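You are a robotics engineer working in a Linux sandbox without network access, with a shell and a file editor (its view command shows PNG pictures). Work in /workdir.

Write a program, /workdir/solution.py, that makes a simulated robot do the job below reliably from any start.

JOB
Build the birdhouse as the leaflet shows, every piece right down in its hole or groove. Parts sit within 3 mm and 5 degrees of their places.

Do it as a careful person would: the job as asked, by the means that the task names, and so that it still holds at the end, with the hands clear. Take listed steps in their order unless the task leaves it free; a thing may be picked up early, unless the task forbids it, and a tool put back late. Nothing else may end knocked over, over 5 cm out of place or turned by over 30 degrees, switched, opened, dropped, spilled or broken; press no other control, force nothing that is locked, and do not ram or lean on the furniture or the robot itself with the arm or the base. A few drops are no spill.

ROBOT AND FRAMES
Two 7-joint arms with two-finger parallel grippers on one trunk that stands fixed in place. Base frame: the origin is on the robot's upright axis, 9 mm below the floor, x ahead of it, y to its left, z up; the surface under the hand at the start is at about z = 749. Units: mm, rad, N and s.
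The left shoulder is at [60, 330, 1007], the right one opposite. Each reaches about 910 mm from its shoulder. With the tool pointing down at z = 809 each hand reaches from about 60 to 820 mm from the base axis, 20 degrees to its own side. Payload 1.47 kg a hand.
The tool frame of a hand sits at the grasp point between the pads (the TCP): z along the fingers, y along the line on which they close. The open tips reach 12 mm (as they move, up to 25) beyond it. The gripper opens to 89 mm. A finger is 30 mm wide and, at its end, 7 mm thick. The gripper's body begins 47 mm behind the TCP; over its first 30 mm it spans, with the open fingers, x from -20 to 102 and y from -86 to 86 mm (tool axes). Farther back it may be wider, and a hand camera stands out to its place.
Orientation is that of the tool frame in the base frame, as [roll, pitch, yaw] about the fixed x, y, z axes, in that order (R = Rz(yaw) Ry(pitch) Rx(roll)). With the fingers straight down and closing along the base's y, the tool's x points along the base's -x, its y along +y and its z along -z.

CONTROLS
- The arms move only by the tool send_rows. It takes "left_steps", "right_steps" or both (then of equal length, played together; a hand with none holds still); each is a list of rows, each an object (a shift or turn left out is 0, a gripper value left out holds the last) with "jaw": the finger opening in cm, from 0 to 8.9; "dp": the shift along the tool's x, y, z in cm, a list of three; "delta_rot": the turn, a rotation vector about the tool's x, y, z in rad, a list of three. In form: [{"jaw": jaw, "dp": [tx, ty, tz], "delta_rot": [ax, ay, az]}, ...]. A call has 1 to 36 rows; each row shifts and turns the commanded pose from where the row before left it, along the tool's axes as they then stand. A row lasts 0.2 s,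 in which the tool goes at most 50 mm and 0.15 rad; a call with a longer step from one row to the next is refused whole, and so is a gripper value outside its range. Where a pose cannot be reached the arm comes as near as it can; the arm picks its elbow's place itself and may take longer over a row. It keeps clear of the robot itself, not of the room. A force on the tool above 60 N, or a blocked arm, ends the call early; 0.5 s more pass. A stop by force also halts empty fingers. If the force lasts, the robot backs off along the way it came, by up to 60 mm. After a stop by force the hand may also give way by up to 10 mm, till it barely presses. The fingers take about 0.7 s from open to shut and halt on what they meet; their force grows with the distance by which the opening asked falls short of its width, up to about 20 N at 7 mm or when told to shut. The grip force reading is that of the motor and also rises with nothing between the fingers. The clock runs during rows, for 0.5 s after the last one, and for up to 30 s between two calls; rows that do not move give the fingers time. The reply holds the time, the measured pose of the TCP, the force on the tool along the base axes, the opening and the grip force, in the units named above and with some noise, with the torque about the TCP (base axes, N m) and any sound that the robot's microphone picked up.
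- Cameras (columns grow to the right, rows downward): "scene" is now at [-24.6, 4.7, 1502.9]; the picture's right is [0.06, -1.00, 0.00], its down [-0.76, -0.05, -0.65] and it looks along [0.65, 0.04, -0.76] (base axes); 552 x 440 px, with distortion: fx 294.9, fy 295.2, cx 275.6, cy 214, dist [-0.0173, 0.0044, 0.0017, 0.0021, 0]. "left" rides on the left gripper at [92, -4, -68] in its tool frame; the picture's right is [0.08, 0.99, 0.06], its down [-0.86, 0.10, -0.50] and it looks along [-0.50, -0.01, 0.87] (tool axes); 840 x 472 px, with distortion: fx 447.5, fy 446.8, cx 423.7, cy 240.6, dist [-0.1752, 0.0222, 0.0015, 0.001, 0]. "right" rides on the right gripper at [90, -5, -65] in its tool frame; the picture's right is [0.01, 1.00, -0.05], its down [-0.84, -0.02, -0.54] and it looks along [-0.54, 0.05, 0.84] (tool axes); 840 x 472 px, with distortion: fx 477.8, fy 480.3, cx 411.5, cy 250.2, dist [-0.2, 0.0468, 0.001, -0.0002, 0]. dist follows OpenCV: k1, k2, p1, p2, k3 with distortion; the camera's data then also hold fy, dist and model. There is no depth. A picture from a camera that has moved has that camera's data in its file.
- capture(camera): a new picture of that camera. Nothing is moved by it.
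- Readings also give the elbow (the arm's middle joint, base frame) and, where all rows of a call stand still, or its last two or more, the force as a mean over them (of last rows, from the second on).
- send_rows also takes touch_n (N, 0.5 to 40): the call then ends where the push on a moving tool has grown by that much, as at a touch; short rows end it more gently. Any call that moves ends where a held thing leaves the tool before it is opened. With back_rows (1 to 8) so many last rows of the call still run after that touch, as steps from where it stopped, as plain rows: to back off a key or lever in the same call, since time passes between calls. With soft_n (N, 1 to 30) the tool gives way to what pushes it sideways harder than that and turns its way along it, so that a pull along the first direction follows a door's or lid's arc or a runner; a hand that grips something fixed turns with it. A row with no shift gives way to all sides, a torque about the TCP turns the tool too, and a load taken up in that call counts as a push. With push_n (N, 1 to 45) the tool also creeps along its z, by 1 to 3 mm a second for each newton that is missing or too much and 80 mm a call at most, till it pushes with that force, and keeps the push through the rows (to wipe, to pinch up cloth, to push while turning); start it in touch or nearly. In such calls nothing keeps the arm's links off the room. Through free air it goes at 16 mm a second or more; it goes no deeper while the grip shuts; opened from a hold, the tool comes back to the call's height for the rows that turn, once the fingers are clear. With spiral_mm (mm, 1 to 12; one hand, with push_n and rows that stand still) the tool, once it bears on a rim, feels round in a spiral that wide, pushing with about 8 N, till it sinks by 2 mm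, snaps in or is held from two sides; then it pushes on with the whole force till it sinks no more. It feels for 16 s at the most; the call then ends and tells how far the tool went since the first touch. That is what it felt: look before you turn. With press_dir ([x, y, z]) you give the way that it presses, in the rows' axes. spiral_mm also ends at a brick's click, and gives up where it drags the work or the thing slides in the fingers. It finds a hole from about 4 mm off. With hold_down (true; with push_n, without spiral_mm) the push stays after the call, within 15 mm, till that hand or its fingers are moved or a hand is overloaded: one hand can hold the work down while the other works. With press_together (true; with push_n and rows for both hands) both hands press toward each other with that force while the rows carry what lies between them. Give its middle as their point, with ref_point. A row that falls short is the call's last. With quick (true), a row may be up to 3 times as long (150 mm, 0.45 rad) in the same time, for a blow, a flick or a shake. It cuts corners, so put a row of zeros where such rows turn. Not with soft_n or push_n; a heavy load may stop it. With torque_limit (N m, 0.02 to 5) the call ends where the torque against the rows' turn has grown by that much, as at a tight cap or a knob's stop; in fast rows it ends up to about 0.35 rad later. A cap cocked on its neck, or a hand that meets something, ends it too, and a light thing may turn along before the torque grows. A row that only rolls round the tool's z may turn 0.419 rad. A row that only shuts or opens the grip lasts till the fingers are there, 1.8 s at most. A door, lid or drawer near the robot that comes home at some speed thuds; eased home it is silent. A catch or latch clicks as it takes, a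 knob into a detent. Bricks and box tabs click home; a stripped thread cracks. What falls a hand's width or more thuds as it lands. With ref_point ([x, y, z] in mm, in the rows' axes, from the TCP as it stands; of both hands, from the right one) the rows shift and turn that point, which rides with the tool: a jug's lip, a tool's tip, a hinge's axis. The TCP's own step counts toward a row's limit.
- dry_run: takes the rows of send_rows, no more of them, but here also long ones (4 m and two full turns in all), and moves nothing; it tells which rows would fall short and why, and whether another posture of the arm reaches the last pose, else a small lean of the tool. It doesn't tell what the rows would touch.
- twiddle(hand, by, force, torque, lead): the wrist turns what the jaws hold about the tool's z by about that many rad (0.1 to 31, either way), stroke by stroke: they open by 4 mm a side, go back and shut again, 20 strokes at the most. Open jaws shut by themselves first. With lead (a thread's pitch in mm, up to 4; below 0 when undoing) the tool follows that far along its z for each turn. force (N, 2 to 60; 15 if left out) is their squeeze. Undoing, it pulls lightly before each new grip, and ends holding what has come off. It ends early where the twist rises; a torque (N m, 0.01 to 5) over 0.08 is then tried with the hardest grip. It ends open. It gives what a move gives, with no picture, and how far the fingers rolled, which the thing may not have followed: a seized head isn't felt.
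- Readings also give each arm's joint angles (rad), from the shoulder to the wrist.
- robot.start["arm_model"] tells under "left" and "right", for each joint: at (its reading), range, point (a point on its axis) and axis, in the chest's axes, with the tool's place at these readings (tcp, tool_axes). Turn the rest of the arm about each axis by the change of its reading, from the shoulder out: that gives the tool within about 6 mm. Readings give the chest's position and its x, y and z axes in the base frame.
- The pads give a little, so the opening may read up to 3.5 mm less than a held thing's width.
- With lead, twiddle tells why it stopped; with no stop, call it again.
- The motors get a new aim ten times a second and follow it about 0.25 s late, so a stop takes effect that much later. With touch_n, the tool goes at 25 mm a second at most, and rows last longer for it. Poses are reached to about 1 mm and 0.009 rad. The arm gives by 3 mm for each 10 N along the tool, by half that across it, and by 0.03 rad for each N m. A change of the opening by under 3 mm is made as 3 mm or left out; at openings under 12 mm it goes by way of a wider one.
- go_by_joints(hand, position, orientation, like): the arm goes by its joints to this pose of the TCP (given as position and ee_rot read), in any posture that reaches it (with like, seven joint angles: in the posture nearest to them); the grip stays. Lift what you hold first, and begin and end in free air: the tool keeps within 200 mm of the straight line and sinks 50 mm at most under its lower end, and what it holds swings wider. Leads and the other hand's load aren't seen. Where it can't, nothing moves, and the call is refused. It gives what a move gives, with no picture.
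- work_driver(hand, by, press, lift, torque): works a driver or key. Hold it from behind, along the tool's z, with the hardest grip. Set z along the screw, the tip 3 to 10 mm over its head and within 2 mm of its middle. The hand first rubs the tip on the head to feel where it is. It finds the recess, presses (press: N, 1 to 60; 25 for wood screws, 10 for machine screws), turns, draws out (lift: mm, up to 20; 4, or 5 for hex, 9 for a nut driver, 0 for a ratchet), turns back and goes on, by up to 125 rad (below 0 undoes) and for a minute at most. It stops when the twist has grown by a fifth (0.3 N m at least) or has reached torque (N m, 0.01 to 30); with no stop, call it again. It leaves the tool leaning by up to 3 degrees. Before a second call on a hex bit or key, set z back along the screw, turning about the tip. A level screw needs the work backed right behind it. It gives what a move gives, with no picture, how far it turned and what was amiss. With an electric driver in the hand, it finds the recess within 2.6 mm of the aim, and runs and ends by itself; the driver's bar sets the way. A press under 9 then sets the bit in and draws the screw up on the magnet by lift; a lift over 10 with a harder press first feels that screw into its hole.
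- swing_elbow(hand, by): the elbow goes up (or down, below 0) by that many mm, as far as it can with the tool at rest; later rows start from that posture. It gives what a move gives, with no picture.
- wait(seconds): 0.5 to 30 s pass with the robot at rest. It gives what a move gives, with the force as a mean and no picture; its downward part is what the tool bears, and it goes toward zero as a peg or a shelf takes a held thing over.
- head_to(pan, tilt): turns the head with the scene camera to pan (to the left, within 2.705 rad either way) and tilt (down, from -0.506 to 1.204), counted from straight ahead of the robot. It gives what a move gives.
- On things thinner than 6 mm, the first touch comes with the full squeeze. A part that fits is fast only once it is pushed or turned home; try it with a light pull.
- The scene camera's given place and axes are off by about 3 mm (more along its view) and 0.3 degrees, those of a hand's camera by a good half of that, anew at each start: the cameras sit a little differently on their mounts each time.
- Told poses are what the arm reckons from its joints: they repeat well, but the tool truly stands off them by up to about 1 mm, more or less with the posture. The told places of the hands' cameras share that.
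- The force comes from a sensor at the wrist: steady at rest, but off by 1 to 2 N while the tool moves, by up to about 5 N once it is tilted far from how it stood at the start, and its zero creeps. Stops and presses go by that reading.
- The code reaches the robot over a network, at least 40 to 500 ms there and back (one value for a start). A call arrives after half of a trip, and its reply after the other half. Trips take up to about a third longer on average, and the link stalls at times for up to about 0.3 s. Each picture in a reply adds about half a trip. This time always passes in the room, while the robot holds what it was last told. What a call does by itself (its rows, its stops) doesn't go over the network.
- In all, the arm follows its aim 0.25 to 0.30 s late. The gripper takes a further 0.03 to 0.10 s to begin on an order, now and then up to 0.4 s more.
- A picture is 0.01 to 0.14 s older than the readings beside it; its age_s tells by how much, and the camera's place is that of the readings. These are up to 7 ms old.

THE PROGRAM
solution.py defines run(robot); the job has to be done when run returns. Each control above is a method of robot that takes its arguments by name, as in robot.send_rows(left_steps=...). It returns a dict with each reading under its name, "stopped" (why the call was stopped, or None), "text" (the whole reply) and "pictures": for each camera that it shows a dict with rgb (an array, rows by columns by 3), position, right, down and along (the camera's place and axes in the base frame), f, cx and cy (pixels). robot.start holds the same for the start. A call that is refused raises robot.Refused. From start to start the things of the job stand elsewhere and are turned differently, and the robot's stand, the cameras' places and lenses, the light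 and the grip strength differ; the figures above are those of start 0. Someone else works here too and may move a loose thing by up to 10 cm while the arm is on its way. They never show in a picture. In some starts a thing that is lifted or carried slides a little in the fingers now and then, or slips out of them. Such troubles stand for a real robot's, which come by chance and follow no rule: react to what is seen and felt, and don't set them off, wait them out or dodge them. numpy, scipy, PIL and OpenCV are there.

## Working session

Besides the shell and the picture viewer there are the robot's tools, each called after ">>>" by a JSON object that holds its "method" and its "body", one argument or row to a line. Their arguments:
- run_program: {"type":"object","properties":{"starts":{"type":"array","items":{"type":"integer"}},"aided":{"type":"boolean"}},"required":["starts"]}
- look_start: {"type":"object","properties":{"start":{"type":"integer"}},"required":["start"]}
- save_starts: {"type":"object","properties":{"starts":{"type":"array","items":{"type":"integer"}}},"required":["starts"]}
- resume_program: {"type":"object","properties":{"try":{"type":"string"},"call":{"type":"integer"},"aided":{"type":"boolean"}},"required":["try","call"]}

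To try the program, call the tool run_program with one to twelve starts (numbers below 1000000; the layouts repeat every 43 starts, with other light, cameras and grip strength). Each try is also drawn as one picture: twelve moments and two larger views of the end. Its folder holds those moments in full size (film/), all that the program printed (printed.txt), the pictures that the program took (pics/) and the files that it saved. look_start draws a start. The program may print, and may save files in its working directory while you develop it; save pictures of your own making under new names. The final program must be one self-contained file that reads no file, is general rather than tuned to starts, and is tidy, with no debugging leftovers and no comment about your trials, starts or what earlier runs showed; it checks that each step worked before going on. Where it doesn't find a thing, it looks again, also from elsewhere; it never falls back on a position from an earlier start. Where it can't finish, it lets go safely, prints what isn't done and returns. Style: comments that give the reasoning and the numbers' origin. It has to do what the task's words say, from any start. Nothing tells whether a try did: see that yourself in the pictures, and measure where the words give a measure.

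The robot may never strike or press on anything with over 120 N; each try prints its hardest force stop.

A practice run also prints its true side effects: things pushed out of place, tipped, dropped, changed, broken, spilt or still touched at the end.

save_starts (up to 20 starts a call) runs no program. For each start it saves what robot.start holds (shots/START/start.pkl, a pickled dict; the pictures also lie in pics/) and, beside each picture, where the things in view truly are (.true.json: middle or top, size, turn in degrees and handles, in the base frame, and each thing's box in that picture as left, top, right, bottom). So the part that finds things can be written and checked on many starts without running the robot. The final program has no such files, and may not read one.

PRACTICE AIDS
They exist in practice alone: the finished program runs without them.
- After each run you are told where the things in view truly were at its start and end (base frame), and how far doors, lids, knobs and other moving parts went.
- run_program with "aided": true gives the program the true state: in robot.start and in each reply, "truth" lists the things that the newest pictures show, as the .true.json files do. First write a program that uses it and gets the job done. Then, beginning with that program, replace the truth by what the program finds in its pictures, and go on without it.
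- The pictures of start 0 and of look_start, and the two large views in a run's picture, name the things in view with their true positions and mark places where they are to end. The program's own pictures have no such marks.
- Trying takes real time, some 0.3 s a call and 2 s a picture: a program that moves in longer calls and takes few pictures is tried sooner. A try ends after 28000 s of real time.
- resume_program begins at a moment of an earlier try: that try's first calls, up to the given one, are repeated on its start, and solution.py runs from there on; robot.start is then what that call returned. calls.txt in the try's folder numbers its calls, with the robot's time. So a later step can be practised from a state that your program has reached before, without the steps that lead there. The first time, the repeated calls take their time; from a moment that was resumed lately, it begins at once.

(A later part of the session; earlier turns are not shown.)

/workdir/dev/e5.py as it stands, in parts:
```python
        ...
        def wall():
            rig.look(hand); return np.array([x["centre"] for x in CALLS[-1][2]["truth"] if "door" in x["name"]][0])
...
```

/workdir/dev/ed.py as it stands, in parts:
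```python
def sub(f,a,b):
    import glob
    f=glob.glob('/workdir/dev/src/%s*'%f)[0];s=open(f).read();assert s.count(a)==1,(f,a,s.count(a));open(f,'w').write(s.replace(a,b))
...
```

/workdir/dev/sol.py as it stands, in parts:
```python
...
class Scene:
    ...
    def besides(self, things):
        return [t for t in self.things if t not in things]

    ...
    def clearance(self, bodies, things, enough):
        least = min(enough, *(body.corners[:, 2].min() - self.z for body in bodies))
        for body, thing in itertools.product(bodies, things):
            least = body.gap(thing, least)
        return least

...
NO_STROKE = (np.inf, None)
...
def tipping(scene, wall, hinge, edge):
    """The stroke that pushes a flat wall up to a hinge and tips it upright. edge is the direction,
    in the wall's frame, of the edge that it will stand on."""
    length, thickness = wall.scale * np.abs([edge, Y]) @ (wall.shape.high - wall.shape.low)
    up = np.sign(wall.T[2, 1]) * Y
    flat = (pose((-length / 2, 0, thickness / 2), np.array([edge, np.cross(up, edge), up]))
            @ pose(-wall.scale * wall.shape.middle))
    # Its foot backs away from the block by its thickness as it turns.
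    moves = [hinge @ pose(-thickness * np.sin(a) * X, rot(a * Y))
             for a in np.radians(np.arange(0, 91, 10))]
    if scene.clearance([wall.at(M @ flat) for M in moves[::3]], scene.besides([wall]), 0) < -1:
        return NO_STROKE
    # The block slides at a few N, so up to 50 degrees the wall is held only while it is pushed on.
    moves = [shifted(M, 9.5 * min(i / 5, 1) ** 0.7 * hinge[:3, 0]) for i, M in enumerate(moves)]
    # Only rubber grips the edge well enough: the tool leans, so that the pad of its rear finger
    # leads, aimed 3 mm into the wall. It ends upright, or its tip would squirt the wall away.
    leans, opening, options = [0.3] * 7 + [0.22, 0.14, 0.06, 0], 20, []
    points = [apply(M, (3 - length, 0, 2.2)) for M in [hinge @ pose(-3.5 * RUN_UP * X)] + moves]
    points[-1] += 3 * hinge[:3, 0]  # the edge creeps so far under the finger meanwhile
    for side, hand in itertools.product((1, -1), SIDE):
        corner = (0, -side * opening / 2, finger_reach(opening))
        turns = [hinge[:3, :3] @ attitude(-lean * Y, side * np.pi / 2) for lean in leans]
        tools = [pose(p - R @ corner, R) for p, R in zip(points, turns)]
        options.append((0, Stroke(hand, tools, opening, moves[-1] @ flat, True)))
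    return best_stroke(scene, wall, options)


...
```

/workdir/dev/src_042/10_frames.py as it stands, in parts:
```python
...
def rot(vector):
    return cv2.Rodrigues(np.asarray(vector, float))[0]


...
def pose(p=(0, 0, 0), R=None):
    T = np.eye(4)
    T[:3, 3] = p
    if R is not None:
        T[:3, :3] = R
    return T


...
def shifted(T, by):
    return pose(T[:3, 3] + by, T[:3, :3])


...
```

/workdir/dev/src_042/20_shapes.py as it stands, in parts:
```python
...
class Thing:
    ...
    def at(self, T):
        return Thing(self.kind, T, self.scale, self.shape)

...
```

```bash
cd /workdir/dev; cat src/70_rig.py src/80_job.py | tail -n +421
```

```text
                adopt(group, before)
                raise Lost(stand.base, "isn't where it was")
        piece.T = self.seen_in_fingers(views, piece.at(stand.T).corners[:, 2].min())
        self.grip = self.grip.at(inv(piece.T) @ views[0].tool)
        debug("   measure slid", apply(piece.T, self.taken.T[:3, 3]) - views[0].tool[:3, 3], np.degrees(rotvec(piece.T @ self.taken.T @ inv(views[0].tool))), "err", piece.T[:3, 3] - self.aim(stand)[:3, 3], np.degrees(rotvec(piece.T @ inv(self.aim(stand)))))
        snap("measure", scene, views)

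    def sits(self, stand):
        """Whether the stand's piece is seen to sit right down at it."""
        scene, piece = self.scene, stand.piece
        group, others = scene.group(stand.base), scene.besides([piece])
        views = [self.rig.look(hand) for hand in SIDE]

        def in_its_hole(thing):
            return on_table([thing], 0.5, 0.6 / thing.shape.high[0], 2, 0.02)

        for again in (False, True):
            if again:
                views = self.views_round("left", piece.middle, 1)
                views += self.views_round("right", piece.middle, 2, views)
            fit(group, views, scene.things, [on_table(group, 2, 0.015, 0.3)] + arm_errors(views), 10)
            goal = self.aim(stand)
            share, T = likeliest(piece, [goal], views, others, in_its_hole, True)
            rival, raised = likeliest(piece, [shifted(goal, up * Z) for up in (4, 8, 13)], views,
                                      others, in_its_hole, False)
            T = raised if rival > share + CLEARLY else T
            debug("   check", share, rival, T[:3, 3] - goal[:3, 3], np.degrees(rotvec(T @ inv(goal))))
            snap("check", scene, views)
            if max(share, rival) > LIKELY and T[2, 3] - goal[2, 3] < 2.8 and tilt_of(T) < 0.08:
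                piece.T = level_move(piece.at(goal).corners, piece.at(T).corners) @ goal
                return True
        return False

    # Handling

    def take(self, grip, stand):
        rig, scene, hand, piece = self.rig, self.scene, grip.hand, stand.piece
        tips = grip.bodies(stand.T, 0)[0].corners[:, 2].min()
        # Onto a piece that lies askew, the pads come the last stretch along its faces.
        across = (stand.T @ grip.T)[:3, 1] * (not stand.sink)
        entry = np.round((stand.top + 2 - tips) * Z - 25 * across[2] * across)

        def above(z):
            return within_reach(hand, shifted(stand.T @ grip.T, (*entry[:2], z - tips)))

        def look():
            if not scene.track(piece, [rig.look(hand)]) or apart(piece, planned) > 6:
                raise Lost(piece, "isn't where it was")

        def go_down(poses):
            if not self.descend(hand, poses):
                self.failures[grip.style] += 1
                raise Lost(piece, "or something near it was in the fingers' way")

        planned = piece.T
        self.travel(hand, above(max(scene.z + CRUISE, stand.top + 30)))
        rig.jaws(hand, grip.width + stand.play)
        look()
        go_down([above(stand.top + 15)])
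        look()
        tool = in_steps(rig.tool(hand), rig.tool(hand), stand.T @ grip.T)
        go_down([shifted(tool, entry), shifted(tool, (*entry[:2], min(entry[2], 25))), tool])
        rig.jaws(hand, 0)
        debug("   grip", rig.opening(hand), grip.width, rig.reading[hand + "_contact_force"], "off", rig.tool(hand)[:3, 3] - (stand.T @ grip.T)[:3, 3])
        if not -3.6 < rig.opening(hand) - grip.width < 2.5:  # the pads give by up to 3.5 mm
            self.failures[grip.style] += 1
            self.leave(hand, grip.width + stand.play)
            raise Lost(piece, "wasn't gripped well")
        piece.T = stand.T
        self.load, self.taken = piece, grip.at(inv(piece.T) @ rig.tool(hand))
        self.grip = self.taken
        scene.base.pop(piece, None)
        self.move(hand, [shifted(rig.tool(hand), (stand.sink + 8) * Z)], 5)

    def insert(self, stand):
        """Put the load right down at the stand."""
        rig, piece, hand, sink = self.rig, self.load, self.grip.hand, stand.sink

        def error():
            return piece.T[:3, 3] - self.aim(stand)[:3, 3]

        def line_up(height):
            for _ in range(3):
                tool = rig.tool(hand)
                better = in_steps(tool, piece.T, shifted(self.aim(stand), height * Z))
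                if np.allclose(better[:2], tool[:2], atol=1e-3) and abs(error()[2] - height) < 2:
                    break
                self.move(hand, [better], 4, touch_n=PUSH)

        def lower(height, step, **options):
            return self.move(hand, [shifted(rig.tool(hand), (height - error()[2]) * Z)], step,
                             **options)

        def push_down():
            # Slowly where it may meet something. The arm gives, so the aim lies under the seat.
            for height, step in [(sink - 5, 1.5), (5, 4)] * int(sink > 20) + [(-2.5, 1.5), (-6, 1)]:
                bears = error()[2] < DOWN and rig.force(hand)[2] > free + 2
                if not bears and error()[2] > height and lower(height, step, touch_n=PUSH):
                    break
            debug("   down", error(), rig.reading[hand + "_contact_force"], bool(rig.reading["stopped"]))
            self.measure(stand)

        for _ in range(2):  # a load that has slid hangs lower, and may touch on the first way down
            arrived = self.travel(hand, shifted(self.aim(stand) @ self.grip.T, (sink + HOVER) * Z))
            self.measure(stand)
            if arrived:
                break
        else:
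            raise Lost(stand.base, "or something on it was in the way")
        for force in (10, 16, 22):
            if (norm(rotvec(inv(self.taken.T) @ self.grip.T)) > 0.1
                    and not Station(self.scene, [stand]).best(self.grip)[1]):
                break
            if error()[2] < sink + 2:
                lower(sink + 4, 6)
            if norm(error()[:2]) > 3:
                line_up(max(error()[2], sink + 10))
            line_up(sink + 4)
            self.measure(stand)
            if error()[2] > sink + 1:
                line_up(sink + 4)
            debug("   error", error(), np.degrees(rotvec(piece.T @ inv(self.aim(stand)))))
            free = rig.force(hand)[2]
            push_down()
            if error()[2] > DOWN and sink:
                rig.press(hand, [{}, {}], force, spiral_mm=6)
                self.mind_load()
                debug("   FELT", error(), rig.reading["stopped"])
                push_down()
            if error()[2] < DOWN:
                return
            debug("   MISSED")
        lower(sink + 10, 6)
        raise Trouble(f"the {piece.kind} doesn't go in")

    def leave(self, hand, opening):
        """Let go, and draw the fingers straight up."""
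        self.load = None
        self.rig.jaws(hand, max(13, opening))  # under 12 mm, the jaws would go by way of more
        self.move(hand, [within_reach(hand, shifted(self.rig.tool(hand), up * Z))
                         for up in (20, 40, 60, 90)], 20)

    def tip_up(self, hand, tools, wall):
        """Make a tipping stroke, and shift the wall's top till it is seen to stand plumb."""
        rig = self.rig
        ahead = 2 * unit(tools[1][:3, 3] - tools[0][:3, 3])  # the finger springs back so far
        rig.send(hand, rows_through(tools[0], [shifted(tools[1], -0.4 * Z)], 4))
        debug("   flush", rig.force(hand), rig.tool(hand)[:3, 3] - tools[1][:3, 3])
        rig.send(hand, rows_through(tools[1], tools[2:], 5))  # only once the pad has its hold
        debug("   end", rig.force(hand), rig.tool(hand)[:3, 3] - tools[-1][:3, 3])
        for _ in range(2):
            poses = [shifted(wall.T, off * wall.T[:3, 1]) for off in (0, 3, -3, 6, -6)]
            share, T = likeliest(wall, poses, [rig.look(hand)], [],
                                 lambda t: on_table([t], 4, 0.03, 0.3, 0.06), False)
            debug("   plumb", share, 2 * (wall.middle[2] - self.scene.z) * T[2, 1] * T[:3, 1], wall.at(T).middle - wall.middle)
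            if share > LIKELY:
                by = 2 * (wall.middle[2] - self.scene.z) * T[2, 1] * T[:3, 1]
                self.move(hand, [shifted(rig.tool(hand), by + ahead)], 2)

    def touch_down(self, stroke):
        """Set the fingertips where a stroke begins; tells whether they met something there."""
        hand, start = stroke.hand, stroke.tools[0]
        self.rig.jaws(hand, stroke.opening)
        return (self.travel(hand, shifted(start, 7 * Z))
                and self.move(hand, [shifted(start, -8 * Z)], 0.7, touch_n=LIGHT))

    def rearrange(self, piece):
        """Slide a fallen piece clear, or tip it up if it is a wall; False if there is no way."""
        rig, slides = self.rig, Slides(self.scene, piece)
        stroke = piece.kind in WALLS and raising(slides) or slides.into_the_open()
        if not stroke:
            return False
        hand, tools, _, outcome, tips = stroke
        steady = steadying(self.scene, piece, stroke)
        debug(" STROKE", hand, len(tools), stroke.opening, "tip" if tips else "slide", piece.middle, piece.at(outcome).middle, "held" * bool(steady))
        if steady and self.touch_down(steady):
            rig.press(steady.hand, [{}, {}], RUB, hold_down=True)
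        if self.touch_down(stroke):
            debug("   touched", rig.tool(hand)[:3, 3] - tools[0][:3, 3])
            piece.T = outcome
            if tips:
                self.tip_up(hand, tools, piece)
            else:
                rig.press(hand, rows_through(tools[0], tools, 3), RUB)
            self.move(hand, [shifted(rig.tool(hand), 8 * Z)], 1)
            if piece.kind == "perch" and tilt_of(piece.T) > 2.5:  # no grip gets it off its head
                ahead = unit(tools[-1][:3, 3] - tools[0][:3, 3])
                way = [-30 * ahead, -30 * ahead - 18 * Z, 20 * ahead - 18 * Z]
                self.move(hand, [shifted(rig.tool(hand), by) for by in way], 4, touch_n=TOUCH)
        self.travel(hand, home(hand))
        return True

    # Building

    def destination(self, scene, piece, place):
        floor = scene.one("floor")
        return leaving(scene, piece, floor, floor.seat(*place), STEPS[piece.kind][0] * scene.scale)

    def choose(self, pieces, target):
        """The next move. A piece that is still held goes to the target, or else is set aside."""
        if self.load:
            aside = sorted((station.best(self.grip) for station in parkings(self.scene, self.load)),
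                           key=lambda option: option[0])
            options = [option for option in [target.best(self.grip)] + aside if option[1]]
            if not options:
                return NO_PLAN
            cost, stand = options[self.failures[self.grip.style] % len(options)]
            return Plan(cost, self.grip, None, stand)
        source = taking(self.scene, pieces)
        plan = direct(source, target, self.failures)
        if plan.cost > AWKWARD:
            other = detour(source, target, self.failures)
            return other if other.cost < plan.cost else plan
        return plan

    def carry_out(self, plan):
        _, grip, source, target = plan
        debug(" plan", plan.cost, grip.style, "to", target.base.kind, target.T[:3, 3], "play", source and source.play, "t", self.rig.reading["time"])
        try:
            self.post_observer(grip, target, source)
            if source:
                self.take(grip, source)
            self.insert(target)
        except Trouble as trouble:
            self.failures[grip.style] += not isinstance(trouble, Lost)
            raise
        if target.base.kind.endswith("rack"):
            self.scene.base[self.load] = target.base
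        self.leave(grip.hand, self.rig.opening(grip.hand) + target.play)

    def clear_ahead(self, kind):
        """Move a loose piece now if, when its turn comes, the house would bar the way to it."""
        scene, piece = self.scene, self.scene.one(kind)
        before = list(STEPS)[:list(STEPS).index(kind)]
        house = [Thing(name, scene.one("floor").seat(*place), scene.scale)
                 for name in before for place in STEPS[name][1]]
        later = scene.with_things([t for t in scene.things if t.kind not in before] + house)
        source = taking(later, [piece])
        cost = next(cheapest(grips(kind, piece.scale), lambda g: source.best(g)[0]), NO_PLAN)[0]
        if cost > 3.5:
            target = self.destination(later, piece, STEPS[kind][1][0])
            plan = detour(taking(scene, [piece]), target, self.failures)
            debug("clear ahead", kind, cost, plan.cost)
            if plan.cost < direct(source, target, self.failures).cost + 1:
                self.carry_out(plan)

    def put_in(self, kind, place):
        """One round at building a piece in: a move, or the sight of it in its place (True)."""
        scene, goal = self.scene, self.scene.one("floor").seat(*place)
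        loose = sorted((t for t in scene.all(kind) if t not in self.seats),
                       key=lambda t: (t in scene.base, apart(t, goal)))
        piece = loose[0]
        target = self.destination(scene, piece, place)
        if not self.load and apart(piece, goal) < 10:
            stand = min(target.stands, key=lambda stand: norm(rotvec(inv(stand.T) @ piece.T)))
            if self.sits(stand):
                self.seats[piece], scene.base[piece] = stand.seat, stand.base
                return True
            self.find(piece, goal)
        plan = self.choose(loose if piece in scene.base else [piece], target)
        if not plan.target and not self.load and piece not in scene.base and self.rearrange(piece):
            self.find(piece, goal)
            return False
        if not plan.target:
            plan = self.choose(loose, target)
        if not plan.target:
            raise Stuck(f"no hand can bring the {kind} to its place")
        self.carry_out(plan)
        return False

    def persist(self, action, goal):
        """Repeat the action till it tells that it is done, and look for what gets lost."""
        lost = None
        self.failures.clear()
        for _ in range(ROUNDS):
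            try:
                self.right_wrists()
                if lost:
                    self.find(lost, self.scene.one("floor").seat(*goal))
                    lost = None
                if action():
                    return
            except Trouble as trouble:
                debug("   TROUBLE", trouble)
                print(f"{trouble}; trying again")
                lost = trouble.thing if isinstance(trouble, Lost) else lost
        raise Stuck("too many tries have failed")

    def build(self):
        self.survey()
        for kind in ("perch", "chimney"):
            self.persist(lambda: self.clear_ahead(kind) or True, STEPS[kind][1][0])
        for kind, (_, places) in STEPS.items():
            for place in places:
                debug(kind, place[:2])
                self.persist(lambda: self.put_in(kind, place), place)
        debug("DONE")

    def withdraw(self):
        """Put down what is held, and take the hands clear."""
        if self.load:
            hand = self.grip.hand
            tool = self.rig.tool(hand)
            self.rig.move(hand, [shifted(tool, (self.scene.z - tool[2, 3]) * Z)], 5, touch_n=TOUCH)
            self.leave(hand, self.rig.opening(hand) + OPEN_TO_LEAVE)
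        for hand in SIDE:
            self.travel(hand, home(hand))

    def undone(self):
        return [kind for kind, (_, places) in STEPS.items()
                if sum(t.kind == kind for t in self.seats) < len(places)]


def run(robot):
    builder = Builder(robot)
    try:
        builder.build()
        print("The birdhouse is built.")
    except (Stuck, Trouble, robot.Refused) as reason:
        debug("GAVE UP", reason)
        print(f"Stopped, as {reason}. Not built in: {', '.join(builder.undone())}.")
    with contextlib.suppress(Trouble, robot.Refused):
        builder.withdraw()
```

```bash
cd /workdir/dev; cat ed.py; cat drop_tail.py; cat lg.sh; cat r.sh
```

```text
def sub(f,a,b):
    import glob
    f=glob.glob('/workdir/dev/src/%s*'%f)[0];s=open(f).read();assert s.count(a)==1,(f,a,s.count(a));open(f,'w').write(s.replace(a,b))
def between(f,a,b,new):
    "replace from the start of a up to (not including) b"
    import glob
    f=glob.glob('/workdir/dev/src/%s*'%f)[0];s=open(f).read();assert s.count(a)==1,(f,a,s.count(a));i=s.index(a);j=s.index(b,i) if b else len(s);open(f,'w').write(s[:i]+new+s[j:])
# practice only: let go of pieces in mid-carry, to exercise the recovery
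DROP = {"plain wall": 0.3, "window wall": 0.3, "door wall": 0.3, "fence": 0.4, "perch": 0.8, "ceiling": 0.6, "roof": 0.6, "chimney": 0.8}
_B = {}
_binit = Builder.__init__
def _bi(self, robot):
    _binit(self, robot); _B.update(b=self, rng=np.random.default_rng(int(robot.start["pictures"]["left"]["f"] * 10)), done=set(), armed=False)
Builder.__init__ = _bi
_insert = Builder.insert
def _ins(self, stand):
    _B["armed"] = self.load not in _B["done"] and _B["rng"].random() < DROP.get(self.load.kind, 0)
    _B["done"].add(self.load)
    return _insert(self, stand)
Builder.insert = _ins
_travel = Builder.travel
def _tr(self, hand, end):
    if not (_B["armed"] and self.loaded(hand)): return _travel(self, hand, end)
    _B["armed"] = False
    lack, across, down = self.route(hand, end)
    if lack > 15: return _travel(self, hand, end)
    rows = rows_through(self.rig.tool(hand), across, 45) + [{}]
    k = _B["rng"].integers(0, len(rows)); rows[k]["jaw"] = min(8.9, (self.rig.opening(hand) + 8) / 10)
    debug("   DROP", self.load.kind, k, len(rows))
    self.rig.send(hand, rows[:k + 2]); self.rig.jaws(hand, 0); self.mind_load()
    return _travel(self, hand, end)
Builder.travel = _tr
#!/bin/bash
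# lg.sh run_start [from-regex] [count]
f=/workdir/runs/$1/log.txt
grep -nE "^[a-z]|plan|STROKE|TOUCHED|TROUBLE|MISSED|FELT|travel off|dry|REFUSED|TRUTH|refound|plumb|SKIP|DROP|FIND|GAVE|stopped$4" $f | sed -E 's/np.float64\(([0-9]+)[.0-9]*\)/\1/; s/([0-9]{2,})\.[0-9]* */\1 /g; s/ +/ /g' | cut -c1-150 | awk -v p="${2:-.}" -v n=${3:-60} '$0~p{s=1} s&&c++<n'
#!/bin/bash
# run python from stdin with the tools loaded
cd /workdir/dev; python -c "
from tools import *
import sys
exec(sys.stdin.read())"
```

```bash
cd /workdir/dev; python - <<'EOF'
from ed import *
sub('65','''    moves = [hinge @ pose(-thickness * np.sin(a) * X, rot(a * Y))
             for a in np.radians(np.arange(0, 91, 10))]
    if scene.clearance([wall.at(M @ flat) for M in moves[::3]], scene.besides([wall]), 0) < -1:
        return NO_STROKE
    # The block slides at a few N, so up to 50 degrees the wall is held only while it is pushed on.
    moves = [shifted(M, 9.5 * min(i / 5, 1) ** 0.7 * hinge[:3, 0]) for i, M in enumerate(moves)]
''','''    angles = np.radians([0, 2, 5, *range(10, 91, 10)])
    moves = [hinge @ pose(-thickness * np.sin(a) * X, rot(a * Y)) for a in angles]
    swept = [wall.at(M @ flat) for M in moves[:1] + moves[5::3]]
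    if scene.clearance(swept, scene.besides([wall]), 0) < -1:
        return NO_STROKE
    # The block slides at a few N, so up to 0.87 rad the wall is held only while it is pushed on,
    # most of all as it begins to rise.
    moves = [shifted(M, 11 * min(a / 0.87, 1) ** 0.4 * hinge[:3, 0]) for a, M in zip(angles, moves)]
''')
sub('65','[0.3] * 7 + [0.22','[0.3] * 9 + [0.22')
EOF
./build.sh drop; cat src/10_frames.py src/20_shapes.py
```

```text
import contextlib
import heapq
import itertools
from collections import Counter, namedtuple
from functools import lru_cache

import cv2
import numpy as np
from numpy.linalg import inv
from scipy import ndimage
from scipy.spatial import ConvexHull
from scipy.spatial.transform import Rotation

cv2.setNumThreads(1)

# ----------------------------------------------------------------------------------------------
# Poses: 4 x 4 matrices in the base frame, mm and rad
# ----------------------------------------------------------------------------------------------

X, Y, Z = np.eye(3)


def rot(vector):
    return cv2.Rodrigues(np.asarray(vector, float))[0]


def turn_between(a, b):
    """The shortest turn from one unit vector to another, as a rotation vector."""
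    axis = np.cross(a, b)
    return np.arctan2(norm(axis), a @ b) * (unit(axis) if norm(axis) > 1e-8 else X)


def rotvec(R):
    return Rotation.from_matrix(R[:3, :3]).as_rotvec()


def pose(p=(0, 0, 0), R=None):
    T = np.eye(4)
    T[:3, 3] = p
    if R is not None:
        T[:3, :3] = R
    return T


def level(x, y, z, yaw=0.0):
    return pose((x, y, z), rot(yaw * Z))


def apply(T, points):
    return np.asarray(points, float) @ T[:3, :3].T + T[:3, 3]


def shifted(T, by):
    return pose(T[:3, 3] + by, T[:3, :3])


def norm(v):
    return np.linalg.norm(v, axis=-1)


def unit(v):
    return v / np.maximum(norm(v), 1e-9)[..., None]


def wrap(angle):
    return (angle + np.pi) % (2 * np.pi) - np.pi


def azimuth(v):
    return np.arctan2(v[1], v[0])


def corner_angle(a, b, opposite):
    return np.arccos(np.clip((a * a + b * b - opposite ** 2) / (2 * a * b), -1, 1))


def level_move(a, b):
    """The shift and the turn about z that best take the points a to the points b."""
    u, v = a - a.mean(0), b - b.mean(0)
    R = rot(np.arctan2(np.cross(u, v)[:, 2].sum(), (u * v)[:, :2].sum()) * Z)
    return pose((b.mean(0) - R @ a.mean(0)) * (1, 1, 0), R)


def tilt_of(T):
    return np.arccos(np.clip(T[2, 2], -1, 1))


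# ----------------------------------------------------------------------------------------------
# Shapes: unions of convex prisms, with flat marks for holes and windows
# ----------------------------------------------------------------------------------------------

TABLE, WOOD, PINE, WHITE, CREAM, PINK, MINT, BLUE, YELLOW, RED, DARK = range(11)


def rectangle(width, depth, x=0.0, y=0.0):
    return np.array([(-1, -1), (1, -1), (1, 1), (-1, 1)]) * (width / 2, depth / 2) + (x, y)


def circle(diameter, x=0.0, y=0.0):
    """A 20-gon whose sides are on average as far out as the circle."""
    a = np.arange(20) * np.pi / 10
    return 0.504 * diameter * np.stack([np.cos(a), np.sin(a)], 1) + (x, y)


def in_plane(outline, at, axis=2):
    return np.insert(np.asarray(outline, float), axis, at, axis=1)


class Prism:
    """A convex outline drawn out along one axis; a round one may have its rims bevelled."""

    def __init__(self, outline, low, high, colour=DARK, axis=2, bevel=0.0):
        rings = [in_plane(outline, at, axis) for at in (low + bevel, high - bevel)]
        if bevel:
            inner = outline - bevel * unit(outline)
            rings = [in_plane(inner, low, axis), *rings, in_plane(inner, high, axis)]
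        n = len(outline)
        self.colour = colour
        self.corners = np.vstack(rings)
        self.faces = [np.array([a[i - 1], a[i], b[i], b[i - 1]])
                      for a, b in zip(rings, rings[1:]) for i in range(n)] + [rings[0], rings[-1]]
        first = np.array([f[:3] for f in self.faces])
        normals = unit(np.cross(first[:, 1] - first[:, 0], first[:, 2] - first[:, 1]))
        outward = ((first[:, 0] - self.corners.mean(0)) * normals).sum(1)
        self.normals = m = normals * np.sign(outward)[:, None]
        self.offsets = (m * first[:, 0]).sum(1)
        bands = [[m[-2]] * n, *m[:-2].reshape(-1, n, 3), [m[-1]] * n]
        self.edges = [(a[i - 1], a[i], below[i], above[i])
                      for a, below, above in zip(rings, bands, bands[1:]) for i in range(n)]
        self.edges += [(a[i - 1], b[i - 1], band[i - 1], band[i])
                       for a, b, band in zip(rings, rings[1:], bands[1:]) for i in range(n)]


def box(width, depth, low, high, colour=DARK, x=0.0, y=0.0):
    return Prism(rectangle(width, depth, x, y), low, high, colour)


class Mark:
    """A hole's mouth or a painted patch on a face that looks along +-axis."""

    def __init__(self, outline, at, colour=DARK, axis=2, side=1):
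        self.corners = in_plane(outline, at, axis)
        self.normal = side * np.eye(3)[axis]
        self.colour = colour
        self.slab = Prism(outline, at - 0.1, at + 0.1, colour, axis)


class Shape:
    EDGE_STEP = 1.0  # mm between the samples along an edge

    def __init__(self, prisms, marks=(), turns=1):
        self.prisms, self.marks = prisms, marks
        self.paint = prisms[0].colour
        self.turns = turns  # so many turns about z look alike
        self.normals = np.vstack([p.normals for p in prisms])
        self.offsets = np.concatenate([p.offsets for p in prisms])
        self.starts = np.cumsum([0] + [len(p.offsets) for p in prisms[:-1]])
        self.corners = np.vstack([p.corners for p in prisms])
        self.low, self.high = self.corners.min(0), self.corners.max(0)
        self.middle = (self.low + self.high) / 2
        self.radius = norm(self.corners - self.middle).max()

    def distance(self, points):
        """A lower bound of the distance to the surface; below 0 inside."""
        beyond = points @ self.normals.T - self.offsets
        return np.maximum.reduceat(beyond, self.starts, axis=1).min(1)

    def entries(self, eye, points, grow=0.0):
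        """How far along each line from eye (0) to a point (1) it enters each prism, if at all."""
        if len(points) > 2000:  # in parts, to spare the memory
            return np.vstack([self.entries(eye, part, grow) for part in np.array_split(points, 2)])
        along = (points - eye) @ self.normals.T
        along[np.abs(along) < 1e-9] = 1e-9
        t = (self.offsets + grow - self.normals @ eye) / along
        enter = np.maximum.reduceat(np.where(along < 0, t, 0), self.starts, axis=1)
        leave = np.minimum.reduceat(np.where(along > 0, t, 1), self.starts, axis=1)
        return np.where(enter < leave, enter, np.inf)

    @lru_cache(None)
    def edge_samples(self):
        """Points on the outer edges: place, direction and the normals of the two faces."""
        lines = [e for p in self.prisms for e in p.edges]
        lines += [(m.corners[i - 1], m.corners[i], m.normal, m.normal)
                  for m in self.marks for i in range(len(m.corners))]
        rows = []
        for a, b, n1, n2 in lines:
            count = max(1, round(norm(b - a) / self.EDGE_STEP))
            points = a + np.outer((np.arange(count) + 0.5) / count, b - a)
            rows.append(np.hstack([points, np.tile(np.r_[unit(b - a), n1, n2], (count, 1))]))
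        p, d, n1, n2 = np.split(np.vstack(rows), 4, axis=1)
        # Where another prism adjoins either face, this is a seam and not an edge.
        keep = norm(n1 - n2) < 1e-6
        keep |= ((self.distance(p + 0.3 * n1 - 0.1 * n2) > 0)
                 & (self.distance(p + 0.3 * n2 - 0.1 * n1) > 0))
        return p[keep], d[keep], n1[keep], n2[keep]

    @lru_cache(None)
    def surface_samples(self, count):
        """About count points spread over the outside: place, normal, colour, area of each."""
        fans = [(f[0], f[i - 1], f[i], n, p.colour) for p in self.prisms
                for f, n in zip(p.faces, p.normals) for i in range(2, len(f))]
        a, b, c, normals, colours = (np.array(column) for column in zip(*fans))
        areas = np.cumsum(norm(np.cross(b - a, c - a)) / 2)
        k = np.arange(count) + 0.5
        i = np.searchsorted(areas, k / count * areas[-1])
        uv = np.outer(k, (0.754878, 0.569840)) % 1  # the evenly spread R2 sequence
        uv = np.where(uv.sum(1, keepdims=True) > 1, 1 - uv, uv)
        points = a[i] + uv[:, :1] * (b - a)[i] + uv[:, 1:] * (c - a)[i]
        normals, colours = normals[i], colours[i]
        for m in self.marks:
            colours[(points @ m.slab.normals.T < m.slab.offsets).all(1)] = m.colour
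        keep = self.distance(points + 0.2 * normals) > 0
        return points[keep], normals[keep], colours[keep], areas[-1] / count

    @lru_cache(None)
    def rests(self):
        """The poses in which it can rest on the plane z = 0, the upright one first."""
        centre = self.surface_samples(400)[0].mean(0)
        planes = ConvexHull(self.corners).equations
        found = {}
        for plane in sorted(planes, key=lambda plane: plane[2]):
            foot = centre - (plane[:3] @ centre + plane[3]) * plane[:3]
            if (planes[:, :3] @ foot + planes[:, 3]).max() < 0.01:
                found.setdefault((round(plane[2], 1), round(plane[3])),
                                 pose(-plane[3] * Z, rot(turn_between(plane[:3], -Z))))
        return list(found.values())


# The kit at scale 1, as measured in rectified close-ups; all pieces share one scale, which is
# measured at each start. Each piece's origin is the middle of its foot. The floor's y axis
# points to the back of the house.
FLOOR_TOP, RACK_TOP, HOLE_DEPTH = 22, 24, 14
HOUSE_Y, POST_AT = 26, 55
POST_HOLES = [(i * POST_AT, HOUSE_Y + j * POST_AT) for j in (1, -1) for i in (1, -1)]
PERCH_HOLE, DOOR_HOLE = (0, -62), 62
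FENCE_SLOTS = [(50, -87), (-50, -87)]
RACK_PERCH, RACK_CHIMNEY = (-24, -40), (26, -40)
WALLS = ["plain wall", "window wall", "window wall", "door wall"]
# For each piece that has one: its rack, how deep it stands in it, and where.
RACKS = {"post": ("post rack", 13, [(x, 45) for x in (-99, -33, 33, 99)]),
         "fence": ("post rack", HOLE_DEPTH, [(-90, -40), (90, -40)]),
         "perch": ("post rack", HOLE_DEPTH, [RACK_PERCH]),
         "chimney": ("post rack", 12, [RACK_CHIMNEY]),
         **{kind: ("wall rack", HOLE_DEPTH, [(x, y) for x in (-64, 64) for y in (-45, 45)])
            for kind in WALLS}}
QUARTERS = list(itertools.product((1, -1), repeat=2))


def wall_shape(colour, patches):
    marks = [Mark(outline, 3 * side, paint, 1, side) for outline, paint in patches
             for side in (1, -1)]
    return Shape([box(95, 6, 0, 98.6, colour)], marks, 2)


def fence_shape():
    picket = np.array([(-6, 18), (6, 18), (6, 47), (0, 53), (-6, 47)])
    pickets = [Prism(picket + (x, 0), -4, 4, WHITE, 1) for x in (-24, -8, 8, 24)]
    return Shape([box(60, 8, 0, 18, WHITE), box(56, 4, 33, 39, WHITE)] + pickets, turns=2)


def roof_shape():
    slope = np.array([(80, 0), (80, 9), (10.5, 65), (5, 60)])
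    gable = [(-70, 0), (70, 0), (70, 8), (5, 59), (-5, 59), (-70, 8)]
    return Shape([box(22, 166, 61, 88, BLUE), Prism(slope, -83, 83, BLUE, 1),
                  Prism(slope * (-1, 1), -83, 83, BLUE, 1), Prism(gable, -72, 72, CREAM, 1)],
                 [Mark(rectangle(11, 11), 88)], 2)


SHAPES = {
    "floor": Shape(
        [box(190, 208, 0, FLOOR_TOP, WOOD)],
        [Mark(rectangle(15, 15, *at), FLOOR_TOP) for at in POST_HOLES]
        + [Mark(rectangle(61, 9, *at), FLOOR_TOP) for at in FENCE_SLOTS]
        + [Mark(circle(10.7, *PERCH_HOLE), FLOOR_TOP)]),
    "post rack": Shape(
        [box(260, 136, 0, RACK_TOP, WOOD)],
        [Mark(circle(10, *RACK_PERCH), RACK_TOP),
         Mark(rectangle(10, 10, *RACK_CHIMNEY), RACK_TOP)]),
    "wall rack": Shape([box(250, 120, 0, RACK_TOP, WOOD)], turns=2),
    "post": Shape(
        [box(14, 14, 0, 113, WHITE), Prism(circle(8), 113, 120.4, PINE)]
        + [box(8.4, 8.4, 13, 113, WHITE, 7.8 * i, 7.8 * j) for i, j in QUARTERS], turns=4),
    "plain wall": wall_shape(MINT, []),
    "window wall": wall_shape(CREAM, [(rectangle(57, 39, 0, 57), BLUE)]),
    "door wall": wall_shape(PINK, [(circle(32, 0, DOOR_HOLE), DARK)]),
    "perch": Shape([Prism(circle(28), 44, 56, YELLOW, bevel=1.2),
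                    Prism(circle(10), 0, 46, PINE, bevel=0.8)], turns=20),
    "fence": fence_shape(),
    "ceiling": Shape(
        [box(140, 140, 0, 9, PINE), box(29.5, 29.5, 9, 33, PINE)],
        [Mark(circle(9, i * POST_AT, j * POST_AT), 9) for i, j in QUARTERS], 4),
    "roof": roof_shape(),
    "chimney": Shape(
        [box(22, 22, 12, 41, RED), box(25.7, 25.7, 41, 45, RED), box(10, 10, 0, 12, PINE)],
        [Mark(circle(12), 45)], 4),
    "leaflet": Shape([Prism([(-95, 0), (95, 0), (42, 265)], -210, 210, WHITE, 0)]),
}


class Thing:
    """A shape at a pose and a scale."""

    def __init__(self, kind, T, scale=1.0, shape=None):
        self.kind, self.T, self.scale = kind, T, scale
        self.shape = shape or SHAPES[kind]

    def at(self, T):
        return Thing(self.kind, T, self.scale, self.shape)

    def world(self, points):
        return apply(self.T, self.scale * np.asarray(points))

    def local(self, points):
        return (points - self.T[:3, 3]) @ self.T[:3, :3] / self.scale

    def seat(self, x, y, z, yaw=0.0):
        return self.T @ level(*self.scale * np.array([x, y, z]), yaw)

    def distance(self, points):
        return self.scale * self.shape.distance(self.local(points))

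    @property
    def middle(self):
        return self.world(self.shape.middle)

    @property
    def radius(self):
        return self.scale * self.shape.radius

    @property
    def corners(self):
        return self.world(self.shape.corners)

    def gap(self, other, enough):
        """The distance to another thing, up to enough. The nearest points lie on an edge."""
        least = enough
        if (other.distance(self.middle[None])[0] < self.radius + enough
                and self.distance(other.middle[None])[0] < other.radius + enough):
            for a, b in ((self, other), (other, self)):
                points = b.local(a.world(a.shape.edge_samples()[0][::3]))
                outside = np.maximum(b.shape.low - points, points - b.shape.high).max(1)
                near = points[b.scale * outside < least]
                least = b.scale * b.shape.distance(near).min(initial=least / b.scale)
        return least


def finger_reach(opening):
    """How far the tips stand beyond the TCP: they swing on 55 mm links (12 open, 25 at most)."""
    return np.sqrt(55 ** 2 - (opening / 2 - 9) ** 2) - 30


@lru_cache(None)
def hand_shape(opening):
    """The gripper in its tool frame, as outlined in the other hand's pictures."""
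    g, tip = opening / 2, finger_reach(opening)
    prisms = [Prism([(-21, -47), (21, -47), (38, -150), (-38, -150)], -52, 52, axis=1)]
    knuckle = np.array([(g + 3, tip - 38), (g + 18, tip - 38), (min(g + 50, 86), tip - 66),
                        (min(g + 50, 86), tip - 85), (40, -95), (5, -47)])
    for side in (1, -1):
        prisms += [box(31, 6.5, tip - 42, tip, y=side * (g + 3.25)),
                   box(17, 13, tip - 42, tip - 5, y=side * (g + 6.5)),
                   Prism(knuckle * (side, 1), -15, 15, axis=0)]
    return Shape(prisms)


@lru_cache(None)
def bulk_shape(opening):
    """The gripper with its camera, the plug on its back and the wrist, for keeping clear."""
    return Shape(hand_shape(opening).prisms + [
        box(100, 60, -150, -52, x=70), box(30, 50, -150, -80, x=-43), box(90, 90, -300, -150)])


FOREARM = Shape([box(100, 120, -50, 390)])  # from the wrist's centre along z to the elbow
```

>>> {"method": "run_program", "body": {
  "starts": [155,156,166,167]
}}

```text
start 155: the program ran to its end; ended at 3713 s after 1581 calls; force stops 0; side effects: none; picture: runs/043_start155/film.png
truly, at the start (base frame, mm): birdhouse floor middle [427.0, -1.0, 755.0], turned 85.0 degrees; grooved corner post middle [621.0, 102.0, 815.0], turned 88.0 degrees; grooved corner post middle [622.0, 168.0, 815.0], turned -92.0 degrees; grooved corner post middle [622.0, 233.0, 815.0], turned -179.0 degrees; grooved corner post middle [622.0, 299.0, 815.0], turned -90.0 degrees; pink door wall middle [575.0, -216.0, 803.0], turned -100.0 degrees; cream window wall middle [554.0, -342.0, 803.0], turned -100.0 degrees; green plain wall middle [487.0, -202.0, 803.0], turned 80.0 degrees; cream window wall middle [466.0, -327.0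, 803.0], turned 80.0 degrees; picket fence middle [706.0, 111.0, 780.0], turned -90.0 degrees; picket fence middle [706.0, 290.0, 780.0], turned -90.0 degrees; yellow perch middle [650.0, -476.0, 772.0], turned 140.0 degrees; pine ceiling board middle [329.0, -298.0, 760.0], turned 172.0 degrees; blue roof middle [466.0, 323.0, 787.0], turned -153.0 degrees; red chimney middle [625.0, -401.0, 766.0], turned 25.0 degrees; wall block middle [521.0, -272.0, 756.0], turned 80.0 degrees
truly, at the end (base frame, mm): birdhouse floor middle [427.0, -1.0, 755.0], turned 85.0 degrees; grooved corner post middle [352.0, 61.0, 813.0], turned 175.0 degrees; grooved corner post middle [342.0, -48.0, 813.0], turned -95.0 degrees; grooved corner post middle [451.0, -58.0, 813.0], turned -95.0 degrees; cream window wall middle [397.0, -53.0, 815.0], turned 175.0 degrees; green plain wall middle [347.0, 6.0, 815.0], turned 85.0 degrees; pine ceiling board middle [402.0, 1.0, 881.0], turned 175.0 degrees; blue roof middle [457.0, 400.0, 780.0], turned 129.0 degrees; red chimney middle [625.0, -401.0, 766.0], turned 25.0 degrees; wall block middle [523.0, -266.0, 756.0], turned 80.0 degrees
the window wall slipped out of the fingers; trying again
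the window wall slipped out of the fingers; trying again
the fence slipped out of the fingers; trying again
the ceiling slipped out of the fingers; trying again
the roof slipped out of the fingers; trying again
Stopped, as too many tries have failed. Not built in: roof, chimney.
cpu 532 pics 318 calls 1581

start 156: the program ran to its end; ended at 874 s after 428 calls; force stops 0; side effects: none; picture: runs/043_start156/film.png
truly, at the start (base frame, mm): birdhouse floor middle [604.0, -64.0, 746.0], turned 0.0 degrees; grooved corner post middle [767.0, -251.0, 802.0], turned 75.0 degrees; grooved corner post middle [751.0, -310.0, 802.0], turned 75.0 degrees; grooved corner post middle [736.0, -369.0, 802.0], turned 75.0 degrees; grooved corner post middle [720.0, -428.0, 802.0], turned 75.0 degrees; pink door wall middle [766.0, 248.0, 791.0], turned -78.0 degrees; cream window wall middle [684.0, 231.0, 791.0], turned -78.0 degrees; green plain wall middle [790.0, 132.0, 791.0], turned -78.0 degrees; cream window wall middle [709.0, 115.0, 791.0], turned 102.0 degrees; picket fence middle [688.0, -239.0, 770.0], turned 75.0 degrees; picket fence middle [646.0, -400.0, 770.0], turned 75.0 degrees; yellow perch middle [764.0, -140.0, 762.0], turned -37.0 degrees; pine ceiling board middle [511.0, -299.0, 751.0], turned 178.0 degrees; blue roof middle [506.0, 265.0, 777.0], turned 121.0 degrees; red chimney middle [582.0, -415.0, 757.0], turned 165.0 degrees; post block middle [703.0, -329.0, 747.0], turned -105.0 degrees
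truly, at the end (base frame, mm): birdhouse floor middle [605.0, -64.0, 746.0], turned 0.0 degrees; grooved corner post middle [553.0, -92.0, 801.0], turned 90.0 degrees; grooved corner post middle [656.0, -92.0, 801.0], turned 0.0 degrees; grooved corner post middle [554.0, 11.0, 801.0], turned 0.0 degrees; grooved corner post middle [656.0, 11.0, 801.0], turned 1.0 degrees; pink door wall middle [777.0, 219.0, 802.0], turned -76.0 degrees; cream window wall middle [554.0, -41.0, 802.0], turned -91.0 degrees; green plain wall middle [605.0, 10.0, 802.0], turned 0.0 degrees; cream window wall middle [657.0, -41.0, 802.0], turned 90.0 degrees; picket fence middle [688.0, -239.0, 770.0], turned 75.0 degrees; picket fence middle [646.0, -400.0, 770.0], turned 75.0 degrees; yellow perch middle [764.0, -140.0, 762.0], turned -37.0 degrees; pine ceiling board middle [511.0, -299.0, 751.0], turned 178.0 degrees; blue roof middle [506.0, 265.0, 777.0], turned 121.0 degrees; red chimney middle [582.0, -415.0, 757.0], turned 165.0 degrees
the door wall slipped out of the fingers; trying again
Stopped, as the door wall isn't to be seen. Not built in: door wall, perch, fence, ceiling, roof, chimney.
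cpu 175 pics 119 calls 428

start 166: the program ran to its end; ended at 982 s after 489 calls; force stops 0; side effects: none; picture: runs/043_start166/film.png
truly, at the start (base frame, mm): birdhouse floor middle [579.0, 102.0, 756.0], turned 24.0 degrees; grooved corner post middle [583.0, 487.0, 817.0], turned 98.0 degrees; grooved corner post middle [592.0, 421.0, 817.0], turned 10.0 degrees; grooved corner post middle [602.0, 355.0, 817.0], turned 100.0 degrees; grooved corner post middle [611.0, 289.0, 817.0], turned 98.0 degrees; pink door wall middle [663.0, -311.0, 804.0], turned 102.0 degrees; cream window wall middle [724.0, -166.0, 804.0], turned 102.0 degrees; green plain wall middle [635.0, -185.0, 804.0], turned 102.0 degrees; cream window wall middle [752.0, -292.0, 804.0], turned 102.0 degrees; picket fence middle [499.0, 465.0, 781.0], turned 98.0 degrees; picket fence middle [525.0, 286.0, 781.0], turned 98.0 degrees; yellow perch middle [415.0, 67.0, 773.0], turned 129.0 degrees; pine ceiling board middle [470.0, -278.0, 761.0], turned -155.0 degrees; blue roof middle [380.0, 326.0, 789.0], turned 10.0 degrees; red chimney middle [403.0, -72.0, 767.0], turned 15.0 degrees; post block middle [552.0, 382.0, 757.0], turned -82.0 degrees
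truly, at the end (base frame, mm): birdhouse floor middle [579.0, 102.0, 756.0], turned 24.0 degrees; grooved corner post middle [495.0, 155.0, 815.0], turned -66.0 degrees; grooved corner post middle [553.0, 45.0, 819.0], turned -67.0 degrees; grooved corner post middle [642.0, 97.0, 815.0], turned 114.0 degrees; grooved corner post middle [597.0, 199.0, 815.0], turned -156.0 degrees; pink door wall middle [663.0, -311.0, 804.0], turned 102.0 degrees; cream window wall middle [620.0, 148.0, 816.0], turned 114.0 degrees; green plain wall middle [547.0, 177.0, 816.0], turned 23.0 degrees; cream window wall middle [537.0, 109.0, 786.0], turned 24.0 degrees; picket fence middle [499.0, 466.0, 781.0], turned 98.0 degrees; picket fence middle [525.0, 286.0, 781.0], turned 98.0 degrees; yellow perch middle [415.0, 67.0, 773.0], turned 129.0 degrees; pine ceiling board middle [470.0, -278.0, 761.0], turned -155.0 degrees; blue roof middle [380.0, 326.0, 789.0], turned 10.0 degrees; red chimney middle [403.0, -72.0, 767.0], turned 15.0 degrees; post block middle [552.0, 382.0, 757.0], turned -82.0 degrees
the window wall slipped out of the fingers; trying again
the window wall wasn't gripped well; trying again
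the window wall or something near it was in the fingers' way; trying again
the window wall or something near it was in the fingers' way; trying again
Stopped, as no hand can bring the window wall to its place. Not built in: window wall, door wall, perch, fence, ceiling, roof, chimney.
cpu 232 pics 125 calls 489

start 167: the program ran to its end; ended at 2070 s after 980 calls; force stops 0; side effects: none; picture: runs/043_start167/film.png
truly, at the start (base frame, mm): birdhouse floor middle [605.0, -17.0, 756.0], turned 164.0 degrees; grooved corner post middle [621.0, -241.0, 816.0], turned 70.0 degrees; grooved corner post middle [598.0, -303.0, 816.0], turned 70.0 degrees; grooved corner post middle [576.0, -365.0, 816.0], turned 70.0 degrees; grooved corner post middle [554.0, -427.0, 816.0], turned 70.0 degrees; pink door wall middle [729.0, 328.0, 804.0], turned 81.0 degrees; cream window wall middle [709.0, 202.0, 804.0], turned -99.0 degrees; green plain wall middle [640.0, 341.0, 804.0], turned 81.0 degrees; cream window wall middle [621.0, 215.0, 804.0], turned -99.0 degrees; picket fence middle [538.0, -221.0, 782.0], turned 70.0 degrees; picket fence middle [477.0, -389.0, 782.0], turned 70.0 degrees; yellow perch middle [340.0, -81.0, 773.0], turned 153.0 degrees; pine ceiling board middle [362.0, -315.0, 762.0], turned -18.0 degrees; blue roof middle [441.0, 276.0, 789.0], turned -4.0 degrees; red chimney middle [672.0, -268.0, 768.0], turned -39.0 degrees; post block middle [545.0, -319.0, 757.0], turned -110.0 degrees
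truly, at the end (base frame, mm): birdhouse floor middle [605.0, -17.0, 756.0], turned 164.0 degrees; grooved corner post middle [530.0, -80.0, 814.0], turned -16.0 degrees; grooved corner post middle [635.0, -109.0, 814.0], turned -14.0 degrees; grooved corner post middle [561.0, 26.0, 814.0], turned -16.0 degrees; grooved corner post middle [666.0, -4.0, 814.0], turned -106.0 degrees; pink door wall middle [613.0, 11.0, 816.0], turned -16.0 degrees; cream window wall middle [651.0, -57.0, 816.0], turned 74.0 degrees; green plain wall middle [582.0, -95.0, 816.0], turned -15.0 degrees; cream window wall middle [546.0, -28.0, 816.0], turned -106.0 degrees; picket fence middle [664.0, 113.0, 749.0], turned 100.0 degrees; picket fence middle [581.0, 80.0, 780.0], turned 163.0 degrees; yellow perch middle [622.0, 42.0, 781.0], turned 91.0 degrees; pine ceiling board middle [362.0, -315.0, 762.0], turned -18.0 degrees; blue roof middle [441.0, 276.0, 789.0], turned -4.0 degrees; red chimney middle [672.0, -268.0, 768.0], turned -39.0 degrees; post block middle [577.0, -267.0, 757.0], turned -106.0 degrees
the post rack isn't where it was; trying again
the post rack isn't where it was; trying again
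the post rack isn't where it was; trying again
the post rack isn't where it was; trying again
the post rack isn't where it was; trying again
the post rack isn't where it was; trying again
the post rack isn't where it was; trying again
the post rack isn't where it was; trying again
the post rack isn't where it was; trying again
the post rack isn't where it was; trying again
the post rack isn't where it was; trying again
the post isn't where it was; trying again
the window wall slipped out of the fingers; trying again
the perch slipped out of the fingers; trying again
the fence slipped out of the fingers; trying again
Stopped, as no hand can bring the fence to its place. Not built in: fence, ceiling, roof, chimney.
cpu 277 pics 241 calls 980
```

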